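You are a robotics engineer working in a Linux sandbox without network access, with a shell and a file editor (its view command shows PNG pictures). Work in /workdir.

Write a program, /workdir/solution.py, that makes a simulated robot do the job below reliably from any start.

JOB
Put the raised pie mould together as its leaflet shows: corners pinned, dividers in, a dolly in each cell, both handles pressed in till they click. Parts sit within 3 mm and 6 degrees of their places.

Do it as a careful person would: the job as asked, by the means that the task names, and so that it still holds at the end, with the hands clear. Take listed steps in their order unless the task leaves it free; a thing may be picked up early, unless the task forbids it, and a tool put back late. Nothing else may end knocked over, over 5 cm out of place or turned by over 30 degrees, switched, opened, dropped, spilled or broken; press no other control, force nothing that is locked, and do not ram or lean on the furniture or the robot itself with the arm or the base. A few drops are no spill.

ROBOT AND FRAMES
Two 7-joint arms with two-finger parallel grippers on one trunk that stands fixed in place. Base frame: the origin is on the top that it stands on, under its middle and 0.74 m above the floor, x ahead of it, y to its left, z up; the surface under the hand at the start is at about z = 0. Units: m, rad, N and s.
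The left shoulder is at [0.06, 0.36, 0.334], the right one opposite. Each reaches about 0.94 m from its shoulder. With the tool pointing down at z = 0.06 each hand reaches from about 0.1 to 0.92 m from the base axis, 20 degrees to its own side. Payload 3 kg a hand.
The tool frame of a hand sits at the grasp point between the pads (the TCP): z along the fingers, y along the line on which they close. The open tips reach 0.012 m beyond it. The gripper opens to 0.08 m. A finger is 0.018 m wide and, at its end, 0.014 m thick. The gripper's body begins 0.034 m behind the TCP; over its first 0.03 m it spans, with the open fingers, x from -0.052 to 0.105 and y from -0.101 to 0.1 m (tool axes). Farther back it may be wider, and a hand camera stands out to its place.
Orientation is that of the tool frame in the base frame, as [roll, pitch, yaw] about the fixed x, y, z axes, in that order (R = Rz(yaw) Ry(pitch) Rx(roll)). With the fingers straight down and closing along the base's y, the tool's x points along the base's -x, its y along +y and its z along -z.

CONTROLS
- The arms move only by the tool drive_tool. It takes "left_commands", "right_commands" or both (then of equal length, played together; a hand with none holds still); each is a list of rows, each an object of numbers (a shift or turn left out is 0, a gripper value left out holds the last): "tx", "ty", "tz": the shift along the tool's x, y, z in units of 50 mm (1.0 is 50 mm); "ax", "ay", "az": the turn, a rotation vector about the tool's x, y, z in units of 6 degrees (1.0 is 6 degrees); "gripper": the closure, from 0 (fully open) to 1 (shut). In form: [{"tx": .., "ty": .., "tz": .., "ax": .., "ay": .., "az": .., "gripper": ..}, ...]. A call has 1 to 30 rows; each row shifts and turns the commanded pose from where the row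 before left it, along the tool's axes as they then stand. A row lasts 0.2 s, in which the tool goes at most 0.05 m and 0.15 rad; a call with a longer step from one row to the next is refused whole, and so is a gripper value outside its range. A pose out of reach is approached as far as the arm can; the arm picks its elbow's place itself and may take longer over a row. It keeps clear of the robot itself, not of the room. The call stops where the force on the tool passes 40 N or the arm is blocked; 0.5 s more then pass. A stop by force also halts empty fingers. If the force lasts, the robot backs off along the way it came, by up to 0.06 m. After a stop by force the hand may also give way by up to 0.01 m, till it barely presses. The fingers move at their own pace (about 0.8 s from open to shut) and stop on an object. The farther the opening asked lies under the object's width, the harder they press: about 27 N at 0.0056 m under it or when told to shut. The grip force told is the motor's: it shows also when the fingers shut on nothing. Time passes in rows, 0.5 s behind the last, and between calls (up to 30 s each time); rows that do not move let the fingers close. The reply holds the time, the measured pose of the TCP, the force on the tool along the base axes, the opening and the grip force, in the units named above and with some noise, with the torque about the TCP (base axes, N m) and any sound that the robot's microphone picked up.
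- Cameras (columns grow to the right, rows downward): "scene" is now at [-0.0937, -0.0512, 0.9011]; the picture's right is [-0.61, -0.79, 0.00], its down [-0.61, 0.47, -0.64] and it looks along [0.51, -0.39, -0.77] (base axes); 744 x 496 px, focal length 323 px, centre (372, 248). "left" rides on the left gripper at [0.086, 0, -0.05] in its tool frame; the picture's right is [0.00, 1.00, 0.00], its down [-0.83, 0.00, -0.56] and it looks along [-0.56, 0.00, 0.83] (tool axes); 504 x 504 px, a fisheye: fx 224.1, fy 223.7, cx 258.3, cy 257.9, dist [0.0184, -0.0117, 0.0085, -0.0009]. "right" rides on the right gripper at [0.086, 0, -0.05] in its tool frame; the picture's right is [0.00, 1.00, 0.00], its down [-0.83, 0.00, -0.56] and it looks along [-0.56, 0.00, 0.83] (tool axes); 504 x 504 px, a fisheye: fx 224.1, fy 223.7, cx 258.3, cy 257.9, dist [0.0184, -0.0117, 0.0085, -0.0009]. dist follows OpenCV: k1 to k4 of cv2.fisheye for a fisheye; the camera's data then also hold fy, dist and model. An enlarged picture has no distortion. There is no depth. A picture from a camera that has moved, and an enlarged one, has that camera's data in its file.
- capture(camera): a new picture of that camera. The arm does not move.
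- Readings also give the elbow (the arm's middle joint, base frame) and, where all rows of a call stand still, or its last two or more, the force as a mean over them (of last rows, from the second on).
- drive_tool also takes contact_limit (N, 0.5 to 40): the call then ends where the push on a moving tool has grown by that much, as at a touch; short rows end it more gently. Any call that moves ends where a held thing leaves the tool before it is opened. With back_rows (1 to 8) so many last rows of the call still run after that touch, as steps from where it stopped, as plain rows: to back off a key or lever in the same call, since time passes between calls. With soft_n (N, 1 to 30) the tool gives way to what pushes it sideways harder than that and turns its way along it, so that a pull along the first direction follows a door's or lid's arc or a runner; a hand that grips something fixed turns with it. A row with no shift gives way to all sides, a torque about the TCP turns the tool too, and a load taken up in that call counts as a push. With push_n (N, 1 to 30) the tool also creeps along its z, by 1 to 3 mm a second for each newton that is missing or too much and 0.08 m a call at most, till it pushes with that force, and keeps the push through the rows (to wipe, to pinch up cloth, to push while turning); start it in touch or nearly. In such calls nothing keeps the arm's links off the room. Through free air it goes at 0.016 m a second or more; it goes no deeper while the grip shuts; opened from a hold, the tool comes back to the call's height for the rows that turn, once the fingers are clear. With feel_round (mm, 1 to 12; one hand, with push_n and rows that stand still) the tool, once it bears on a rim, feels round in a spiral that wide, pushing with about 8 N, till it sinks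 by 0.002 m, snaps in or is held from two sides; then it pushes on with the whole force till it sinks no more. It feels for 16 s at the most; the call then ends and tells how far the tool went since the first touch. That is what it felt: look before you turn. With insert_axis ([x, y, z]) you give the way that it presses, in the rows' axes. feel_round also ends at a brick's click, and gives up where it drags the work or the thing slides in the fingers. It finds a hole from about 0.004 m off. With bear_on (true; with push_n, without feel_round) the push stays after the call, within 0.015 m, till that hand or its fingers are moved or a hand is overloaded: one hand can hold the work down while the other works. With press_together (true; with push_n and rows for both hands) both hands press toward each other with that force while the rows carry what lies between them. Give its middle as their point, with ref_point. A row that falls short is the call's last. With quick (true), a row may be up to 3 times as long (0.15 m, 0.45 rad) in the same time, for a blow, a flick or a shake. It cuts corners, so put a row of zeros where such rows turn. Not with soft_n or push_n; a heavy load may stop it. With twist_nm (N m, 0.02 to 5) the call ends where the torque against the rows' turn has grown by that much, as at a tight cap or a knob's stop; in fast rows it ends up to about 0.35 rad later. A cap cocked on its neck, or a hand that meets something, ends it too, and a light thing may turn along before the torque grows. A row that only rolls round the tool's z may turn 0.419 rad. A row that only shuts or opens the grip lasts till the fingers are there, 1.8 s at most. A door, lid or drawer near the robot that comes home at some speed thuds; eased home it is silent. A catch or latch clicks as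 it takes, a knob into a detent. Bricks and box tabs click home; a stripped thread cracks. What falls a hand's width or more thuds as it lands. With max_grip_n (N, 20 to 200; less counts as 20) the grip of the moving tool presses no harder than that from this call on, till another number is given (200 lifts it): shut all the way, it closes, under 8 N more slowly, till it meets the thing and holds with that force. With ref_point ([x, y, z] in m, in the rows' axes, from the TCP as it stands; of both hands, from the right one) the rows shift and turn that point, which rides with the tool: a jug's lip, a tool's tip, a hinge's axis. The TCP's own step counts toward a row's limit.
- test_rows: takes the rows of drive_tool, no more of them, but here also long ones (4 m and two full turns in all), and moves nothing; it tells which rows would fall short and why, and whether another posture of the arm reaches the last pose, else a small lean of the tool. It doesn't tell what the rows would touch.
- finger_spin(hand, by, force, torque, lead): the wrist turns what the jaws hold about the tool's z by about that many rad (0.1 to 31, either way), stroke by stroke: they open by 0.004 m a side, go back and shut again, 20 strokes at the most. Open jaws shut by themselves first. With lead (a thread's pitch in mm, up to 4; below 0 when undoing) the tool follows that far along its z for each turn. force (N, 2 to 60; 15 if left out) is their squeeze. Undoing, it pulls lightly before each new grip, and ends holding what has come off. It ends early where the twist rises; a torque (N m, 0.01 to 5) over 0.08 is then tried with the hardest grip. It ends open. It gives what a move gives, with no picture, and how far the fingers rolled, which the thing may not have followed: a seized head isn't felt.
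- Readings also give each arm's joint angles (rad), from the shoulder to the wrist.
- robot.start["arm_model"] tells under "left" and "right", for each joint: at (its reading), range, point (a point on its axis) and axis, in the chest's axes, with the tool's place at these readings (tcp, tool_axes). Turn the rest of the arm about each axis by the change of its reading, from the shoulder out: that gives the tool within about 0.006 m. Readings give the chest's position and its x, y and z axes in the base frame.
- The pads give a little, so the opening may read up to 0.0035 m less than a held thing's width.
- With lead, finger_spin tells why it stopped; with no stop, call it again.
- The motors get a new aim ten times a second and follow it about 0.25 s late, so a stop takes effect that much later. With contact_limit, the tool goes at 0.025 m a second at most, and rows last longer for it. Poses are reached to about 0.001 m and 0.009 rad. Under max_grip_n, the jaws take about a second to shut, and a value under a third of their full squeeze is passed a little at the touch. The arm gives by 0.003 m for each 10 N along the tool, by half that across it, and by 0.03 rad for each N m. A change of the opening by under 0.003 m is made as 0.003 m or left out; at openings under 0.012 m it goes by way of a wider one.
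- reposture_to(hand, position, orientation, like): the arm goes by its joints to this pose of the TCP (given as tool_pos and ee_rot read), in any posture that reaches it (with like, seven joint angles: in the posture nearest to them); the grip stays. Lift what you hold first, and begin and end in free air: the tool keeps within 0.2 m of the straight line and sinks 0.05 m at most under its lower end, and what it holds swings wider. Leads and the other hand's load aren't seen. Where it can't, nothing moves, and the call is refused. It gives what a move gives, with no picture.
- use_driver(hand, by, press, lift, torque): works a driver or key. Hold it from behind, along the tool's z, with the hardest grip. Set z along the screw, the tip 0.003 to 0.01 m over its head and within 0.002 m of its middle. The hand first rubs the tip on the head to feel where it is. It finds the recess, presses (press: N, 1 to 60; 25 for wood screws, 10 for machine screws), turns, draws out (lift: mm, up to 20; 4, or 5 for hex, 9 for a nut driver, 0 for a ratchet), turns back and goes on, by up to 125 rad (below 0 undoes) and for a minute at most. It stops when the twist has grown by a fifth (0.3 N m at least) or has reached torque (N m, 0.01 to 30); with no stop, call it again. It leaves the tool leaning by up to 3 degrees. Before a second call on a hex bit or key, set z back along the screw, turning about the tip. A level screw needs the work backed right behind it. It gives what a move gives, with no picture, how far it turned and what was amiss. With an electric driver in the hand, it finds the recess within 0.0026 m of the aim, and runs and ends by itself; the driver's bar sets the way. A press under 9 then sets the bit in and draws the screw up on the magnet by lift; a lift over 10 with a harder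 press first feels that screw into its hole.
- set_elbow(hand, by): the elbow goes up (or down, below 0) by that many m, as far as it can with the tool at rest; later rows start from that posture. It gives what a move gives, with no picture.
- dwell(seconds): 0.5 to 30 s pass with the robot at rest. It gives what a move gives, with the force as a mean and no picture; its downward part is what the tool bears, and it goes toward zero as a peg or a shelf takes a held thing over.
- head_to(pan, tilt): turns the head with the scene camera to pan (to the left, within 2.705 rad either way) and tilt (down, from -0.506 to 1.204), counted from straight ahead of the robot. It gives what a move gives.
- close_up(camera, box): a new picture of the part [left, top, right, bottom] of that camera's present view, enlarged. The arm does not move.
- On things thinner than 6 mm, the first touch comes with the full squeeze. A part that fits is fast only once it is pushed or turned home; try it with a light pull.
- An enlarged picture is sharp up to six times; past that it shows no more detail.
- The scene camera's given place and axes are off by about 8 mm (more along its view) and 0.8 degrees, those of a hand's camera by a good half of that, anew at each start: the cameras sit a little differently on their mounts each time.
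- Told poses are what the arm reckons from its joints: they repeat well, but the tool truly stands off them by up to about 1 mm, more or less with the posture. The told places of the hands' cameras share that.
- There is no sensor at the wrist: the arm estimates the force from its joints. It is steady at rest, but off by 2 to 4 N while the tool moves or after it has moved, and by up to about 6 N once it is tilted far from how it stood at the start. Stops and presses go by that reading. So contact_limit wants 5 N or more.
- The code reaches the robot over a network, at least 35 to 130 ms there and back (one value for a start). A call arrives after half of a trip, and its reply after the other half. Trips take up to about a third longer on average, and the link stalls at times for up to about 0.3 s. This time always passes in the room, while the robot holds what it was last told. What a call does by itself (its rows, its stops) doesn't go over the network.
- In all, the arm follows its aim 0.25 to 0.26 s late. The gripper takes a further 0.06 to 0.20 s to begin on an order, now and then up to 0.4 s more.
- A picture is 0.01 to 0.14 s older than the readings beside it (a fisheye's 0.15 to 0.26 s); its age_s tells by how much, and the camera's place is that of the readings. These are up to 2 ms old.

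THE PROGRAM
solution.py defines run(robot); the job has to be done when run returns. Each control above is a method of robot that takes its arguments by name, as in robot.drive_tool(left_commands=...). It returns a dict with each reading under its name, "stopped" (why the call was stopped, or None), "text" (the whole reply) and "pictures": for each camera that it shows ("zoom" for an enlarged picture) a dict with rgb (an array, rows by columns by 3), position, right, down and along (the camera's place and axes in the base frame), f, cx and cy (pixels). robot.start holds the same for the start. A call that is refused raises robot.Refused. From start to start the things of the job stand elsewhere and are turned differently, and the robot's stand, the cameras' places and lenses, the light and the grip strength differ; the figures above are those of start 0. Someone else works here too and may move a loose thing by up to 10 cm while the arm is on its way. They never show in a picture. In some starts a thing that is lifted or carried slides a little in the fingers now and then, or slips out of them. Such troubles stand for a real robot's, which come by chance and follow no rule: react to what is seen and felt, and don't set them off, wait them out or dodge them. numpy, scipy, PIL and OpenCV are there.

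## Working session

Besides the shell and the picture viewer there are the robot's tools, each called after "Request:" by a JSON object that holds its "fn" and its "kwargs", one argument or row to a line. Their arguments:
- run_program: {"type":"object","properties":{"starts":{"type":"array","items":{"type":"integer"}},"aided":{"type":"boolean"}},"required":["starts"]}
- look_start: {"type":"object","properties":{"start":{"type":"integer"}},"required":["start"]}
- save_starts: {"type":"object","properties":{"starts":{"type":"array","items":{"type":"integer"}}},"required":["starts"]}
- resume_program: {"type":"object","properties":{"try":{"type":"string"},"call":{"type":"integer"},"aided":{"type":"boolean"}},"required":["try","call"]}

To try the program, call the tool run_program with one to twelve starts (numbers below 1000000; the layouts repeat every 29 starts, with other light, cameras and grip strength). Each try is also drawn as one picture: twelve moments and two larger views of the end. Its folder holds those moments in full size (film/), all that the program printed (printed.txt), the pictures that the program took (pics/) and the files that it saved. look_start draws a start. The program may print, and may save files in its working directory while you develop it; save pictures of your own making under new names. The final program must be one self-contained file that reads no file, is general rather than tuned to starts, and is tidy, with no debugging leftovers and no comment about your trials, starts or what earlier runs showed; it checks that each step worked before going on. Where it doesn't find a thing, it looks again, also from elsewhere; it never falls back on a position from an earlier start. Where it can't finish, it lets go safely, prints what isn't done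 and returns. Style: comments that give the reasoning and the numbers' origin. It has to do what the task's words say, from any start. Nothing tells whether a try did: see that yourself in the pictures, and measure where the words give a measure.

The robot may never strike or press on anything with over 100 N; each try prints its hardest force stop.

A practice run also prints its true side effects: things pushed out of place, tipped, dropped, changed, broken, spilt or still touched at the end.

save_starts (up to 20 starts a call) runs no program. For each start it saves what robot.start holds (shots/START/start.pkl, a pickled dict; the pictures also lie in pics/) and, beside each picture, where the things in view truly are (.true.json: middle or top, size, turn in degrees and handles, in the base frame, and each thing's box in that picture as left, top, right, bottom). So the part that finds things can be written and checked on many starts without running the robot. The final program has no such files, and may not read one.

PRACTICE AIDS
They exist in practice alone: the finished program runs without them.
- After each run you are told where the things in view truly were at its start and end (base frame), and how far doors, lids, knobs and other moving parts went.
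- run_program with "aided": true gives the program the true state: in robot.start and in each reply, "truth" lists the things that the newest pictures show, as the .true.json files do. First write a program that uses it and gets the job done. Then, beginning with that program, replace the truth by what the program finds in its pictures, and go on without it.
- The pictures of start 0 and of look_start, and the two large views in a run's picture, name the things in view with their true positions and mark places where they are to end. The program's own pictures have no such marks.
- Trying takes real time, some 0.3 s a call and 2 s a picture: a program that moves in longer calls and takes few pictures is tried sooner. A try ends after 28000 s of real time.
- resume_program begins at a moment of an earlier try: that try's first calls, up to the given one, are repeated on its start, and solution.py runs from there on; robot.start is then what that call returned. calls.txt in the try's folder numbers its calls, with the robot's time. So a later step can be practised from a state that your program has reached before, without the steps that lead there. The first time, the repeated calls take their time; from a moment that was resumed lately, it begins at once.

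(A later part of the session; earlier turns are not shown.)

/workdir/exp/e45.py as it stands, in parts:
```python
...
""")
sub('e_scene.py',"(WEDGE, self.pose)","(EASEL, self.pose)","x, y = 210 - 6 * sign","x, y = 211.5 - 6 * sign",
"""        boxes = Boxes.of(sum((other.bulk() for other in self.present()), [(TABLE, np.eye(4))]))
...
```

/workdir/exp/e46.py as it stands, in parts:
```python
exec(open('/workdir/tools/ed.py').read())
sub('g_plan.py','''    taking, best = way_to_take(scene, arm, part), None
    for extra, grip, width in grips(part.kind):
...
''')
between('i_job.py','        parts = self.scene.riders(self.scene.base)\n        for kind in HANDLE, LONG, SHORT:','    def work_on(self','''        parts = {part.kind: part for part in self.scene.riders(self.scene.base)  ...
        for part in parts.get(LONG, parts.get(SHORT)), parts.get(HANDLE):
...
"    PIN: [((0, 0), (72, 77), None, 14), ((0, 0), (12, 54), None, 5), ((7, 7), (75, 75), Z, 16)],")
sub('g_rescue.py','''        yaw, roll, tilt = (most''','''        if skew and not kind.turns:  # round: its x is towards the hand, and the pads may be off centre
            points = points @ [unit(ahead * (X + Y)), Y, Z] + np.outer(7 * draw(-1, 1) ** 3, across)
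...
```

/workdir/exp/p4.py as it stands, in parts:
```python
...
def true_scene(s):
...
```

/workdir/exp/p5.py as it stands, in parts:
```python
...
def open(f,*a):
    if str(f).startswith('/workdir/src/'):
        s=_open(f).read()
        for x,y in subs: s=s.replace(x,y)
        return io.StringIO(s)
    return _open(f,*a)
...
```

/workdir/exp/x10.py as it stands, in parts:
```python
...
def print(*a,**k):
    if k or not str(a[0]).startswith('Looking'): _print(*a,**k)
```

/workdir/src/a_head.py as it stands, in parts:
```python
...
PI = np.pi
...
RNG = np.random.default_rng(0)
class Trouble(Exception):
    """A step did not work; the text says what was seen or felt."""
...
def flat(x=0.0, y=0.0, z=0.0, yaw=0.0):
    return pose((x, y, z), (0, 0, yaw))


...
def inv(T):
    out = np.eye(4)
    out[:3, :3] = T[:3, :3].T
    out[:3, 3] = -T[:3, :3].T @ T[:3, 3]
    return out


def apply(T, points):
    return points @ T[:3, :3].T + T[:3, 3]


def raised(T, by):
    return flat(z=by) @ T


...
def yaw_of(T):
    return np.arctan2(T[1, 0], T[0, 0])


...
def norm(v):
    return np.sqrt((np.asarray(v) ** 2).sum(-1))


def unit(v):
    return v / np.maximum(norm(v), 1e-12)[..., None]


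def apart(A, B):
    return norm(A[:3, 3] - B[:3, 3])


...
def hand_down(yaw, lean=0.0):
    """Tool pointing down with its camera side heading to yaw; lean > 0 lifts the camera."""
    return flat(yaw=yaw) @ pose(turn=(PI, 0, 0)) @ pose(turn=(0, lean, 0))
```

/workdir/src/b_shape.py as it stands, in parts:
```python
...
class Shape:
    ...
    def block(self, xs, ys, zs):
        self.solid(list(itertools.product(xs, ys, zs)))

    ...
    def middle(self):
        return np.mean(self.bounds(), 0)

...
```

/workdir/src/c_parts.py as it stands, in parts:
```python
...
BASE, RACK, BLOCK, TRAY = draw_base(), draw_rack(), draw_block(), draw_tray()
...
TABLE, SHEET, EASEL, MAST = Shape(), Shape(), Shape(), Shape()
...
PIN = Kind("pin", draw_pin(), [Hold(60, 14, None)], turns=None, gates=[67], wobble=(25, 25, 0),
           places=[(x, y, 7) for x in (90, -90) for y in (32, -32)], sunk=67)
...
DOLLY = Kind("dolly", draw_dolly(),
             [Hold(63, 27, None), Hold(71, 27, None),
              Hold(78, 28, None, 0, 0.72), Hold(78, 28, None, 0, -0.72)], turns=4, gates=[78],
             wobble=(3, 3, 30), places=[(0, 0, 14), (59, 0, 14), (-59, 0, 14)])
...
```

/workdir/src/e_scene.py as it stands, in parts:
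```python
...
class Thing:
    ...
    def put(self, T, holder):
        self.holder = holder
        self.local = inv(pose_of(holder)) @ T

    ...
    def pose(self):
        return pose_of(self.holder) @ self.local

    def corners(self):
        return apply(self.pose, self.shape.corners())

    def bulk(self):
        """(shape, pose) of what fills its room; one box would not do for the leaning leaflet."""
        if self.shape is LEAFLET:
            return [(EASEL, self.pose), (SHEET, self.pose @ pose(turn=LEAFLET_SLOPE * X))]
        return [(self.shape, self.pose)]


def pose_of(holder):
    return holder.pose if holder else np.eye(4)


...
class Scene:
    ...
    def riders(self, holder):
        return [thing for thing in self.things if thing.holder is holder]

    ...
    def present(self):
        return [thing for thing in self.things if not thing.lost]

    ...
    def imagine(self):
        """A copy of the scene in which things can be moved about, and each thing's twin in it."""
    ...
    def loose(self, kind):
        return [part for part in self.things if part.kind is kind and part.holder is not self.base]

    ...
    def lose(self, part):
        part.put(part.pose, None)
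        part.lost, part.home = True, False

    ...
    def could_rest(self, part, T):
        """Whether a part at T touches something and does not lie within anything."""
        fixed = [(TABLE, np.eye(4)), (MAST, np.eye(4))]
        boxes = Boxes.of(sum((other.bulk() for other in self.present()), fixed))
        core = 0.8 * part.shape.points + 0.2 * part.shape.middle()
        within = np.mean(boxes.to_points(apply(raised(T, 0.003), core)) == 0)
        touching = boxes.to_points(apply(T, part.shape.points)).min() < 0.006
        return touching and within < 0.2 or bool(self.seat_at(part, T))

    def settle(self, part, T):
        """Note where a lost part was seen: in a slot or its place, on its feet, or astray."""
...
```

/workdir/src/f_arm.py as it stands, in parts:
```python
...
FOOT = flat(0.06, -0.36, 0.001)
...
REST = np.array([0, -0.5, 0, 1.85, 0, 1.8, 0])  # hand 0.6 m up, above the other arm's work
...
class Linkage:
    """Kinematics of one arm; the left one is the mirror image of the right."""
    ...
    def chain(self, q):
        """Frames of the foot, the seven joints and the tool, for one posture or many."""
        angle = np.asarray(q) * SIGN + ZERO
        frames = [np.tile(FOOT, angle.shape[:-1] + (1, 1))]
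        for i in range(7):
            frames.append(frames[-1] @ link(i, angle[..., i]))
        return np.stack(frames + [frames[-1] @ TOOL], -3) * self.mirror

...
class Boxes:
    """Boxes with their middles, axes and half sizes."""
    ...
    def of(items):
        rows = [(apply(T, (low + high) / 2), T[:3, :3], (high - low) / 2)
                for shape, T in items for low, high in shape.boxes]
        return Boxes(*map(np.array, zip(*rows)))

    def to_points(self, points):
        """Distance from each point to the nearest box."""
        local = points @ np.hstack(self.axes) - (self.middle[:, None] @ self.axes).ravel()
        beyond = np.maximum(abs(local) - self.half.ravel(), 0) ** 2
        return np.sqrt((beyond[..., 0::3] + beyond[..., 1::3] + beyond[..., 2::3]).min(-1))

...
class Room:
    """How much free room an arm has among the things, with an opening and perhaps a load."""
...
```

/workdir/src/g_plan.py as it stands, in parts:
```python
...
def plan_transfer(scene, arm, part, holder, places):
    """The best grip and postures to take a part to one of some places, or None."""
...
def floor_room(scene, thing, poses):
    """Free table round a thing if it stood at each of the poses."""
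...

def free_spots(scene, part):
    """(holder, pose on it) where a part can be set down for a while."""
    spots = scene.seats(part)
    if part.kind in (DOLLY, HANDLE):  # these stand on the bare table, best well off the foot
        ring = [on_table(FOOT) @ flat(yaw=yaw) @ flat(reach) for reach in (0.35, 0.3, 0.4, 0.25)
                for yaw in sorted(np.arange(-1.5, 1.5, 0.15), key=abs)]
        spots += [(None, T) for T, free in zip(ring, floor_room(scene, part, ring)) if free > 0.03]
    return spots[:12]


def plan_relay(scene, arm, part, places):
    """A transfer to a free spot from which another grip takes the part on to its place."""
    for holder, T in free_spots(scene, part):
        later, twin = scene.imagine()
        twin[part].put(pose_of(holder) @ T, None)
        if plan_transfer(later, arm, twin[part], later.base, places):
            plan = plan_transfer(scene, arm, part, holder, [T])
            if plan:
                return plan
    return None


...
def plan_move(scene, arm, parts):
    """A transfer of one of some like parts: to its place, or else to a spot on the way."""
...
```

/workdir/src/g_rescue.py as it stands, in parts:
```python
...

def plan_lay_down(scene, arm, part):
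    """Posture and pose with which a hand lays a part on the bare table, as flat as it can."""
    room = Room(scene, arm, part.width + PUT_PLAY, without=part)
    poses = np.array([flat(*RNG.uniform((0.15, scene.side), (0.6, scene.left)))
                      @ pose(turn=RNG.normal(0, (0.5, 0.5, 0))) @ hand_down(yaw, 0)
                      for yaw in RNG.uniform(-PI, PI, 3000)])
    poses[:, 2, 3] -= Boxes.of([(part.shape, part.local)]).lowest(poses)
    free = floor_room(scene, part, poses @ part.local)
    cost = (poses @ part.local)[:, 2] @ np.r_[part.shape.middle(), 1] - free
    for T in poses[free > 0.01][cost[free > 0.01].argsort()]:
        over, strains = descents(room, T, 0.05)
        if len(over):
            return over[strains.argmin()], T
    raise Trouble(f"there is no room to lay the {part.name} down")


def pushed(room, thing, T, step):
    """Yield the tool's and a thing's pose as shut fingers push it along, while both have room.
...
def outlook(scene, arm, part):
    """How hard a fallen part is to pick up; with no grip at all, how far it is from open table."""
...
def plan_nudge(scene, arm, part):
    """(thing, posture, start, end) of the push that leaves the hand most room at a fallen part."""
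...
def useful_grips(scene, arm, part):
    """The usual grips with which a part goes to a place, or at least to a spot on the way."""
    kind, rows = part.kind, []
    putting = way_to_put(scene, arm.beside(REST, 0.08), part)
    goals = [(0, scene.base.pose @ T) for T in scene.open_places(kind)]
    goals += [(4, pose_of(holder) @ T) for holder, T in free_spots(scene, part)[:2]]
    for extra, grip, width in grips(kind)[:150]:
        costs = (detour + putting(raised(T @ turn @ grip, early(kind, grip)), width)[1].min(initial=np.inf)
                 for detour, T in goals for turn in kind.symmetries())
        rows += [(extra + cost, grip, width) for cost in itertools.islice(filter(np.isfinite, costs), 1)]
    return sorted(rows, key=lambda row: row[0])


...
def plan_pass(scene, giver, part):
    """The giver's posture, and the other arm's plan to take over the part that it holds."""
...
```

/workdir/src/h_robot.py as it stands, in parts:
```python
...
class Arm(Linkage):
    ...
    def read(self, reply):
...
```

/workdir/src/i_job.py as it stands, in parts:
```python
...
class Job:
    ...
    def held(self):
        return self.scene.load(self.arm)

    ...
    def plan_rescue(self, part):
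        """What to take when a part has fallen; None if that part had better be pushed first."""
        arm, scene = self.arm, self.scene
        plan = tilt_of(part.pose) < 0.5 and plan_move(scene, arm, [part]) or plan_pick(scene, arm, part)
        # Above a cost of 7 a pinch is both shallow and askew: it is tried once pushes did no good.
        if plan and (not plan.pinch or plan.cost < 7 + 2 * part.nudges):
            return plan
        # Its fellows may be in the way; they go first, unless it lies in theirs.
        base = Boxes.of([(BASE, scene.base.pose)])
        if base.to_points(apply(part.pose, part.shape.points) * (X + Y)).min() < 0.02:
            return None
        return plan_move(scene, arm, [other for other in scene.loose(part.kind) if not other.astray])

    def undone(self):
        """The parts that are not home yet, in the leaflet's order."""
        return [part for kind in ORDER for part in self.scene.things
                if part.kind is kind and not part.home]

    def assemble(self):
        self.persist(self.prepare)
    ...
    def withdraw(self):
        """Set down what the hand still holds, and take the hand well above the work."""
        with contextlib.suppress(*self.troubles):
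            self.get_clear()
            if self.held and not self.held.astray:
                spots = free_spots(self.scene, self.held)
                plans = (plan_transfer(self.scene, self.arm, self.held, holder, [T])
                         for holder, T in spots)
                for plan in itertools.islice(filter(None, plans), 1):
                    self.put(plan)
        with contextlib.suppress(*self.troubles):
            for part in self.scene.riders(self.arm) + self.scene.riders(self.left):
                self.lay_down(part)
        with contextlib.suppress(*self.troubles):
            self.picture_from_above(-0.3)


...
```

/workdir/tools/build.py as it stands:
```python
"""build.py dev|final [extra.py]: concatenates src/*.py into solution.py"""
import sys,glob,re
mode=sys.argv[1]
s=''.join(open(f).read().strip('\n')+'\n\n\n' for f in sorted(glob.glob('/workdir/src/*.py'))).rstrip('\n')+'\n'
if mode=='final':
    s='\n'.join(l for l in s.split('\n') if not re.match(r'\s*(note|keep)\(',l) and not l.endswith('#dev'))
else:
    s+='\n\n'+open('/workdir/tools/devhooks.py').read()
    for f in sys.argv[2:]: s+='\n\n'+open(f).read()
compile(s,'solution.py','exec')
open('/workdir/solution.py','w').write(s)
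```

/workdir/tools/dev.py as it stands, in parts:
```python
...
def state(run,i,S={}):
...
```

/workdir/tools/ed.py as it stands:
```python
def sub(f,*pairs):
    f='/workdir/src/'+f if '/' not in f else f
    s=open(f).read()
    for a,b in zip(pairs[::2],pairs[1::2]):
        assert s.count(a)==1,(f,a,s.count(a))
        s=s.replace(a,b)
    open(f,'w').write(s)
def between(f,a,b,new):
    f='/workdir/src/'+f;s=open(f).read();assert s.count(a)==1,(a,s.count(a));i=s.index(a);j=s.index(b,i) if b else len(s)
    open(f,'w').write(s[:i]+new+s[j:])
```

View /workdir/view/a.png

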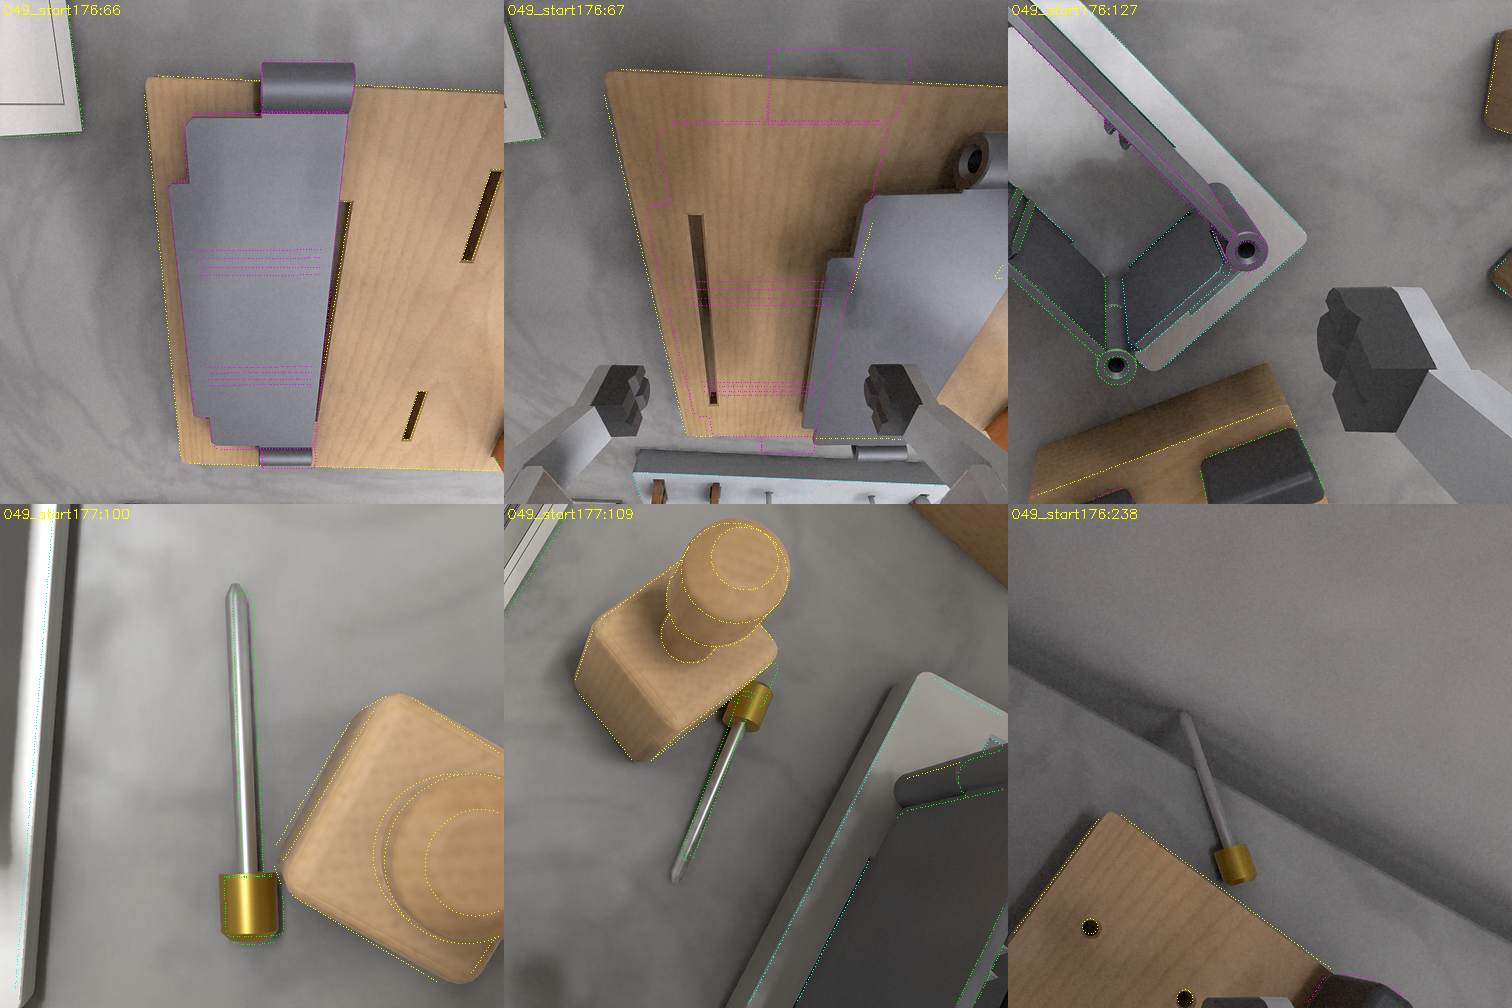

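```bash
cd /workdir; export OMP_NUM_THREADS=1; python - <<'E'
exec(open('/workdir/tools/ed.py').read())
sub('g_rescue.py','''    free = floor_room(scene, part, poses @ part.local)
    cost = (poses @ part.local)[:, 2] @ np.r_[part.shape.middle(), 1] - free
''','''    free, up = floor_room(scene, part, poses @ part.local), (poses @ part.local)[:, 2, :3]
    cost = 0.06 * norm(up * (part.kind not in (PIN, DOLLY), 0, 1)) - free  # the rest are thin in y
''','''def plan_lay_down(scene, arm, part):''','''def plan_aside(scene, arm, part, away_from=FOOT):
    """A transfer of a part to any free spot that is a hand's width from a given pose, or None."""
    plans = (plan_transfer(scene, arm, part, holder, [T]) for holder, T in free_spots(scene, part, 80)
             if apart(pose_of(holder) @ T, away_from) > 0.2)
    return next(filter(None, itertools.islice(plans, 12)), None)


def plan_lay_down(scene, arm, part):''')
sub('g_plan.py','def free_spots(scene, part):','def free_spots(scene, part, count):','spots[:12]','spots[:count]','in free_spots(scene, part):','in free_spots(scene, part, 12):')
sub('g_rescue.py','free_spots(scene, part)[:2]','free_spots(scene, part, 2)')
sub('i_job.py','''            if self.held and not self.held.astray:
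                spots = free_spots(self.scene, self.held)
                plans = (plan_transfer(self.scene, self.arm, self.held, holder, [T])
                         for holder, T in spots)
                for plan in itertools.islice(filter(None, plans), 1):
                    self.put(plan)
''','''            plan = self.held and not self.held.astray and plan_aside(self.scene, self.arm, self.held)
            if plan:
                self.put(plan)
''','''        # Its fellows may be in the way; they go first, unless it lies in theirs.
        base = Boxes.of([(BASE, scene.base.pose)])
        if base.to_points(apply(part.pose, part.shape.points) * (X + Y)).min() < 0.02:
            return None
        return plan_move(scene, arm, [other for other in scene.loose(part.kind) if not other.astray])
''','''        # Its fellows may be in the way; they go first, unless it lies in theirs.
        base, plan = Boxes.of([(BASE, scene.base.pose)]), None
        if base.to_points(apply(part.pose, part.shape.points) * (X + Y)).min() > 0.02:
            plan = plan_move(scene, arm, [other for other in scene.loose(part.kind) if not other.astray])
        for dolly in scene.loose(DOLLY):  # one that hems it in is set aside
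            if not (plan or dolly.astray) and apart(dolly.pose, part.pose) < 0.18:
                later, twin = scene.imagine()
                later.lose(twin[dolly])
                if outlook(later, arm, twin[part]) < 4:
                    plan = plan_aside(scene, arm, dolly, part.pose)
        return plan
''')
sub('e_scene.py','''        boxes = Boxes.of(sum((other.bulk() for other in self.present()), fixed))
        core = 0.8 * part.shape.points + 0.2 * part.shape.middle()
        within = np.mean(boxes.to_points(apply(raised(T, 0.003), core)) == 0)
        touching = boxes.to_points(apply(T, part.shape.points)).min() < 0.006
''','''        items = sum((other.bulk() for other in self.present()), fixed)
        core = 0.8 * part.shape.points + 0.2 * part.shape.middle()
        within = np.mean(Boxes.of(items).to_points(apply(raised(T, 0.003), core)) == 0)
        # The leaflet is too steep to hold a part: what shows on it is only printed.
        supports = Boxes.of([item for item in items if item[0] is not SHEET])
        touching = supports.to_points(apply(T, part.shape.points)).min() < 0.006
''')
E
cat > exp/y5.py <<'E'
exec(open('/workdir/tools/dev.py').read())
note=lambda *a:0
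for i in 185,198,211:
    sc,a,S=state('049_start179',i);part=sc.riders(a)[0];part.width=S[i]['gap'];t=time.time()
    q,T=plan_lay_down(sc,a,part);print((T@part.local)[2],T[:3,3],T[:3,2],time.time()-t)
sc,a,S=state('049_start177',87);part=next(t for t in sc.things if t.astray)
j=Job.__new__(Job);j.arm,j.scene=a,sc;t=time.time();p=j.plan_rescue(part);print(p and (p.part.name,p.cost,p.place),time.time()-t)
E
python exp/y5.py; grep -l "plan_tow" exp/*.py tools/*.py
```

```text
[ 0.078 -0.642 -0.762  0.036] [0.587 0.028 0.018] [ 0.101 -0.182 -0.978] 0.3390974998474121
[-0.378 -0.385 -0.842  0.044] [0.15  0.117 0.024] [-0.209  0.45  -0.868] 0.44136977195739746
[ 0.051  0.566 -0.823  0.037] [0.567 0.134 0.018] [ 0.449  0.359 -0.818] 0.3189659118652344
('dolly', np.float64(0.7717096890190427), array([[-0.932, -0.362,  0.   ,  0.187],
       [ 0.362, -0.932,  0.   , -0.034],
       [ 0.   ,  0.   ,  1.   ,  0.   ],
       [ 0.   ,  0.   ,  0.   ,  1.   ]])) 5.052747964859009
exp/e46.py
exp/p4.py
exp/w12.py
exp/w13.py
```

```bash
cd /workdir; export OMP_NUM_THREADS=1; python - <<'E'
exec(open('/workdir/tools/ed.py').read())
sub('g_rescue.py','''                      @ pose(turn=RNG.normal(0, (0.5, 0.5, 0))) @ hand_down(yaw, 0)
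                      for yaw in RNG.uniform(-PI, PI, 3000)])
''','''                      @ flat(yaw=yaw) @ pose(turn=slant ** 3 * X) @ hand_down(0, lean)
                      for yaw, slant, lean in RNG.uniform((-PI, -1, -0.8), (PI, 1, 1.3), (3000, 3))])
''')
E
python exp/y5.py | head -3; cat exp/p4.py | head -70; cat exp/w13.py | head -30
```

```text
[ 0.023 -0.732 -0.681  0.032] [ 0.155 -0.167  0.016] [-0.286 -0.121 -0.951] 0.31682443618774414
[ 0.284  0.411 -0.866  0.043] [0.161 0.016 0.025] [-0.536  0.053 -0.842] 0.31534314155578613
[ 0.     0.676 -0.737  0.033] [ 0.196 -0.066  0.016] [-0.225 -0.645 -0.731] 0.34684062004089355
exec(open('/workdir/tools/dev.py').read())
note=lambda *a:None
NAMES={'short mould wall':SHORT,'long mould wall':LONG,'corner pin':PIN,'copper divider':DIVIDER,'pie dolly':DOLLY,'mould handle':HANDLE}
def true_scene(s):
    sc=Scene();L,sc.side=pickle.load(open('/workdir/exp/rooms.pkl','rb'))[s];sc.back=.72
    tr=truth(s);of=lambda k:[tpose(t) for t in tr if NAMES.get(t['name']) is k]
    sc.base=Thing('base',BASE,tpose(next(t for t in tr if t['name']=='mould base')))
    def frame(a,b,off):
        a,b=(np.mean([T[:2,3] for T in of(k)],0) for k in (a,b));d=unit(a-b);return flat(*(a-off*d),0,np.arctan2(d[1],d[0])-PI/2)
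    sc.rack=Thing('rack',RACK,frame(LONG,SHORT,.06));sc.block=Thing('block',BLOCK,frame(PIN,HANDLE,.0205))
    sc.things=[Thing('leaflet',LEAFLET,L),Thing('leaflet',LEAFLET,flat(.525,.587,0,-PI/2)),sc.base,sc.rack,sc.block]
    for h,kit in((sc.rack,IN_RACK),(sc.block,IN_BLOCK)): sc.things+=[Thing(k.name,k.shape,h.pose@T,h,k) for k,T in kit]
    sc.things+=[Thing('dolly',DOLLY.shape,T,None,DOLLY) for T in of(DOLLY)]
    sc.left=apply(sc.rack.pose,RACK.corners())[:,1].max()+.02
    return sc
R=Linkage('right');R.q=np.array([0,-.3,0,2.4,0,1.4,0]);R.other=Linkage('left');R.other.q=REST
if __name__=='__main__':
  for s in map(int,sys.argv[1:]):
    sc=true_scene(s);o='';t=time.time()
    for k in ORDER:
        o+=' |'
        while sc.loose(k):
            pl=sc.open_places(k);plan=plan_next(sc,R,k)
            if plan: o+=' %s%.0f'%('R'*(plan.holder is not sc.base),plan.cost);part=plan.part;part.put(pose_of(plan.holder)@plan.place,plan.holder);R.q=plan.over_place
            else: o+=' X';sc.loose(k)[0].put(sc.base.pose@pl[0],sc.base);continue
            if k in(SHORT,LONG,HANDLE) and len(pl)==2:
                p=plan_tow(sc,R,part)
                if p: d=inv(sc.base.pose)@p.place;sc.base.put(p.place,None);o+=f' T{(d[:2,3]*1000).round()}{yaw_of(d):.2f}({p.cost:.0f})'
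    print('%2d'%s,o,'%.0fs'%(time.time()-t),flush=True)
exec(open('/workdir/tools/dev.py').read())
_h,_d=hardship,plan_drag
def hardship(sc,a,T,e=np.inf):
    r=_h(sc,a,T,e);D=inv(sc.base.pose)@T;P=T@sc.open_places(HANDLE)[-1];print('  h',D[:2,3],'%.2f'%yaw_of(D),'r %.3f'%norm((P-FOOT)[:2,3]),'%.1f'%r,end=';');return r
def plan_drag(*x):
    r=_d(*x);print(' drag',r and r.cost);return r
for run,i in ('045_start154',94),('045_start156',121):
    sc,a,S=state(run,i);t=time.time();part=next(p for p in sc.riders(sc.base) if p.kind is LONG)
    p=plan_tow(sc,a,part)
    taking=way_to_take(sc,a,part)
    for extra,g,w in grips(LONG):
        T=part.pose@flat(y=-.032)@g;f=taking.room(.068).for_hand(T[None])[0]
        if f>0: print('%.1f %.2f %.4f'%(extra,np.arcsin(g[2,0]),f),len(taking(T,.068)[0]),end=' | ')
    print()
```

```bash
cd /workdir; export OMP_NUM_THREADS=1; cat > exp/y6.py <<'E'
__name__='x';exec(open('/workdir/exp/p4.py').read())
rows=[]
for s in range(29):
    sc=true_scene(s);D=[t for t in sc.things if t.kind is DOLLY]
    rows.append([sc.side,*[floor_room(sc,t,[t.pose])[0] for t in (sc.base,sc.rack,sc.block)],min(floor_room(sc,t,[t.pose])[0] for t in D),min(apart(t.pose,FOOT) for t in D),min(t.pose[1,3]-sc.side for t in D),min(t.pose[0,3] for t in D),max(t.pose[0,3] for t in D),apart(sc.base.pose,FOOT),sc.block.corners()[:,1].min()-sc.side,sc.base.corners()[:,1].min()-sc.side,apart(sc.block.pose,FOOT),apart(sc.rack.pose,FOOT)])
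print('side; room base rack block dolly; dolly: foot wall xmin xmax; base-foot block-wall base-wall block-foot rack-foot');print(np.percentile(rows,[0,10,50,100],axis=0))
E
python exp/y6.py
```

```text
side; room base rack block dolly; dolly: foot wall xmin xmax; base-foot block-wall base-wall block-foot rack-foot
[[-0.88   0.001  0.014  0.016  0.003  0.142  0.034  0.051  0.189  0.173  0.022  0.06   0.301  0.259]
 [-0.88   0.016  0.02   0.02   0.02   0.155  0.052  0.094  0.214  0.23   0.025  0.174  0.336  0.272]
 [-0.68   0.028  0.02   0.026  0.028  0.189  0.11   0.163  0.398  0.297  0.046  0.242  0.411  0.389]
 [-0.58   0.04   0.02   0.04   0.04   0.311  0.244  0.277  0.598  0.394  0.106  0.416  0.543  0.557]]
```

```bash
cd /workdir; export OMP_NUM_THREADS=1; cat > exp/mc.py <<'E'
__name__='x';exec(open('/workdir/exp/p4.py').read())
def layout(seed):
    G=np.random.default_rng(seed);sc=true_scene(seed%29);D=[t for t in sc.things if t.kind is DOLLY];sc.left+=.02
    for d in D: d.lost=True
    for t,least in (sc.block,.29),(sc.base,.19),(sc.rack,.25):
        for _ in range(200):
            T=t.pose@flat(*G.normal(0,.025,2),0,G.normal(0,.12))
            if floor_room(sc,t,[T])[0]>.02 and apart(T,FOOT)>least: t.put(T,None);break
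    for d in D:
        while 1:
            T=flat(G.uniform(.05,.6),G.uniform(sc.side,-.1),0,G.uniform(-PI,PI))
            if floor_room(sc,d,[T])[0]>.016 and apart(T,FOOT)>.14: d.put(T,None);d.lost=False;break
    return sc
class Mock(Job):
    def __init__(s,sc):
        s.scene=sc;s.arm,s.left=Linkage('right'),Linkage('left');s.arm.other,s.left.other=s.left,s.arm;s.failures=0;s.troubles=Trouble,;s.o=''
        s.at(s.left,REST);s.at(s.arm,np.array([0,-.3,0,2.4,0,1.4,0]))
    def at(s,a,q): a.q=q;a.pose=a.tool=a.chain(q)[8]
    def prepare(s): pass
    def get_clear(s): s.o+=' !'
    def see_hold(s,p): pass
    def survey(s):
        s.at(s.arm,np.array([0,-.3,0,2.2,0,1.4,0]))
        for t in s.scene.things:
            if t.lost or t.astray and not t.holder: s.scene.settle(t,t.pose)
    def hold(s,a,plan):
        p=plan.part;s.at(a,plan.over_part);p.put(a.pose@inv(plan.grip),a);p.width=plan.width;p.astray=plan.pinch
    def take(s,plan): s.hold(s.arm,plan);s.o+=' pick%.0f'%plan.cost*plan.pinch
    def put(s,plan):
        p=plan.part;s.at(s.arm,plan.over_place);p.put(pose_of(plan.holder)@plan.place,plan.holder);p.home=plan.holder is s.scene.base
        s.o+=' %s%.0f'%(p.name[:2] if p.home else 'R',plan.cost) if plan.cost>9 or not p.home else ''
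    def tow(s,plan): s.scene.base.put(plan.place,None);s.o+=' tow'
    def nudge(s,part):
        part.nudges+=1
        if part.nudges>4: raise Trouble('nudges')
        thing,over,a,b=plan_nudge(s.scene,s.arm,part);way=(b-a)[:3,3];s.o+=' nudge-'+thing.name
        thing.put(list(itertools.islice(pushed(Room(s.scene,s.arm,0,without=thing),thing,a,.002*unit(way)),round(norm(way)/.002)+1))[-1][1],None);s.survey()
    def pass_over(s,part):
        g=part.holder;q,plan=plan_pass(s.scene,g,part);s.o+=' pass'
        if not plan: raise Trouble('no pass')
        s.hold(g.other,plan);s.at(g,REST)
    def lay_down(s,part): raise Trouble('lay down')
_p=print
def print(*a,**k):
    if not str(a[0]).startswith('Looking'): _p(*a,**k)
if len(sys.argv)>2:
  for seed in range(*map(int,sys.argv[1:])):
    sc=layout(seed);j=Mock(sc);t=time.time()
    try: j.assemble()
    except Trouble as e: p=j.undone()[0];j.o+=' FAIL %s %s side %.2f base %s %.0f'%(e,p.pose[:2,3],sc.side,sc.base.pose[:2,3],np.degrees(yaw_of(sc.base.pose)))
    print(seed,j.o,'%.0fs'%(time.time()-t),flush=True)
E
(nice python exp/mc.py 0 116 > /tmp/mc0.txt 2>&1 &) ; sleep 150; cat /tmp/mc0.txt; python tools/build.py dev; cp -r src bak/src_050
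```

```text
Traceback (most recent call last):
  File "/workdir/exp/mc.py", line 49, in <module>
    try: j.assemble()
         ~~~~~~~~~~^^
  File "/workdir/src/i_job.py", line 699, in assemble
    self.persist(functools.partial(self.work_on, kind))
    ~~~~~~~~~~~~^^^^^^^^^^^^^^^^^^^^^^^^^^^^^^^^^^^^^^^
  File "/workdir/src/i_job.py", line 615, in persist
    return step()
  File "/workdir/src/i_job.py", line 649, in work_on
    note('PICK', plan.cost, plan.width, plan.grip[:3, 3], plan.grip[:3, 2]) if plan.pinch else note('MOVE', kind.name, plan.holder and plan.holder.name, plan.place[:2, 3], 'cost %.1f lean %.2f' % (plan.cost, np.arcsin(plan.grip[2, 0])), plan.over_part.round(1), plan.over_place.round(1), 't', _state['time'])
                                                                                                                                                                                                                                                                                                     ^^^^^^
NameError: name '_state' is not defined. Did you mean: 'state'?
```

```bash
cd /workdir; export OMP_NUM_THREADS=1; sed -i '2i _state={"time":0}' exp/mc.py; (setsid nice python exp/mc.py 0 116 > /tmp/mc0.txt 2>&1 &) ; sleep 60; cat /tmp/mc0.txt
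```

```text
bash: line 193: setsid: command not found
```

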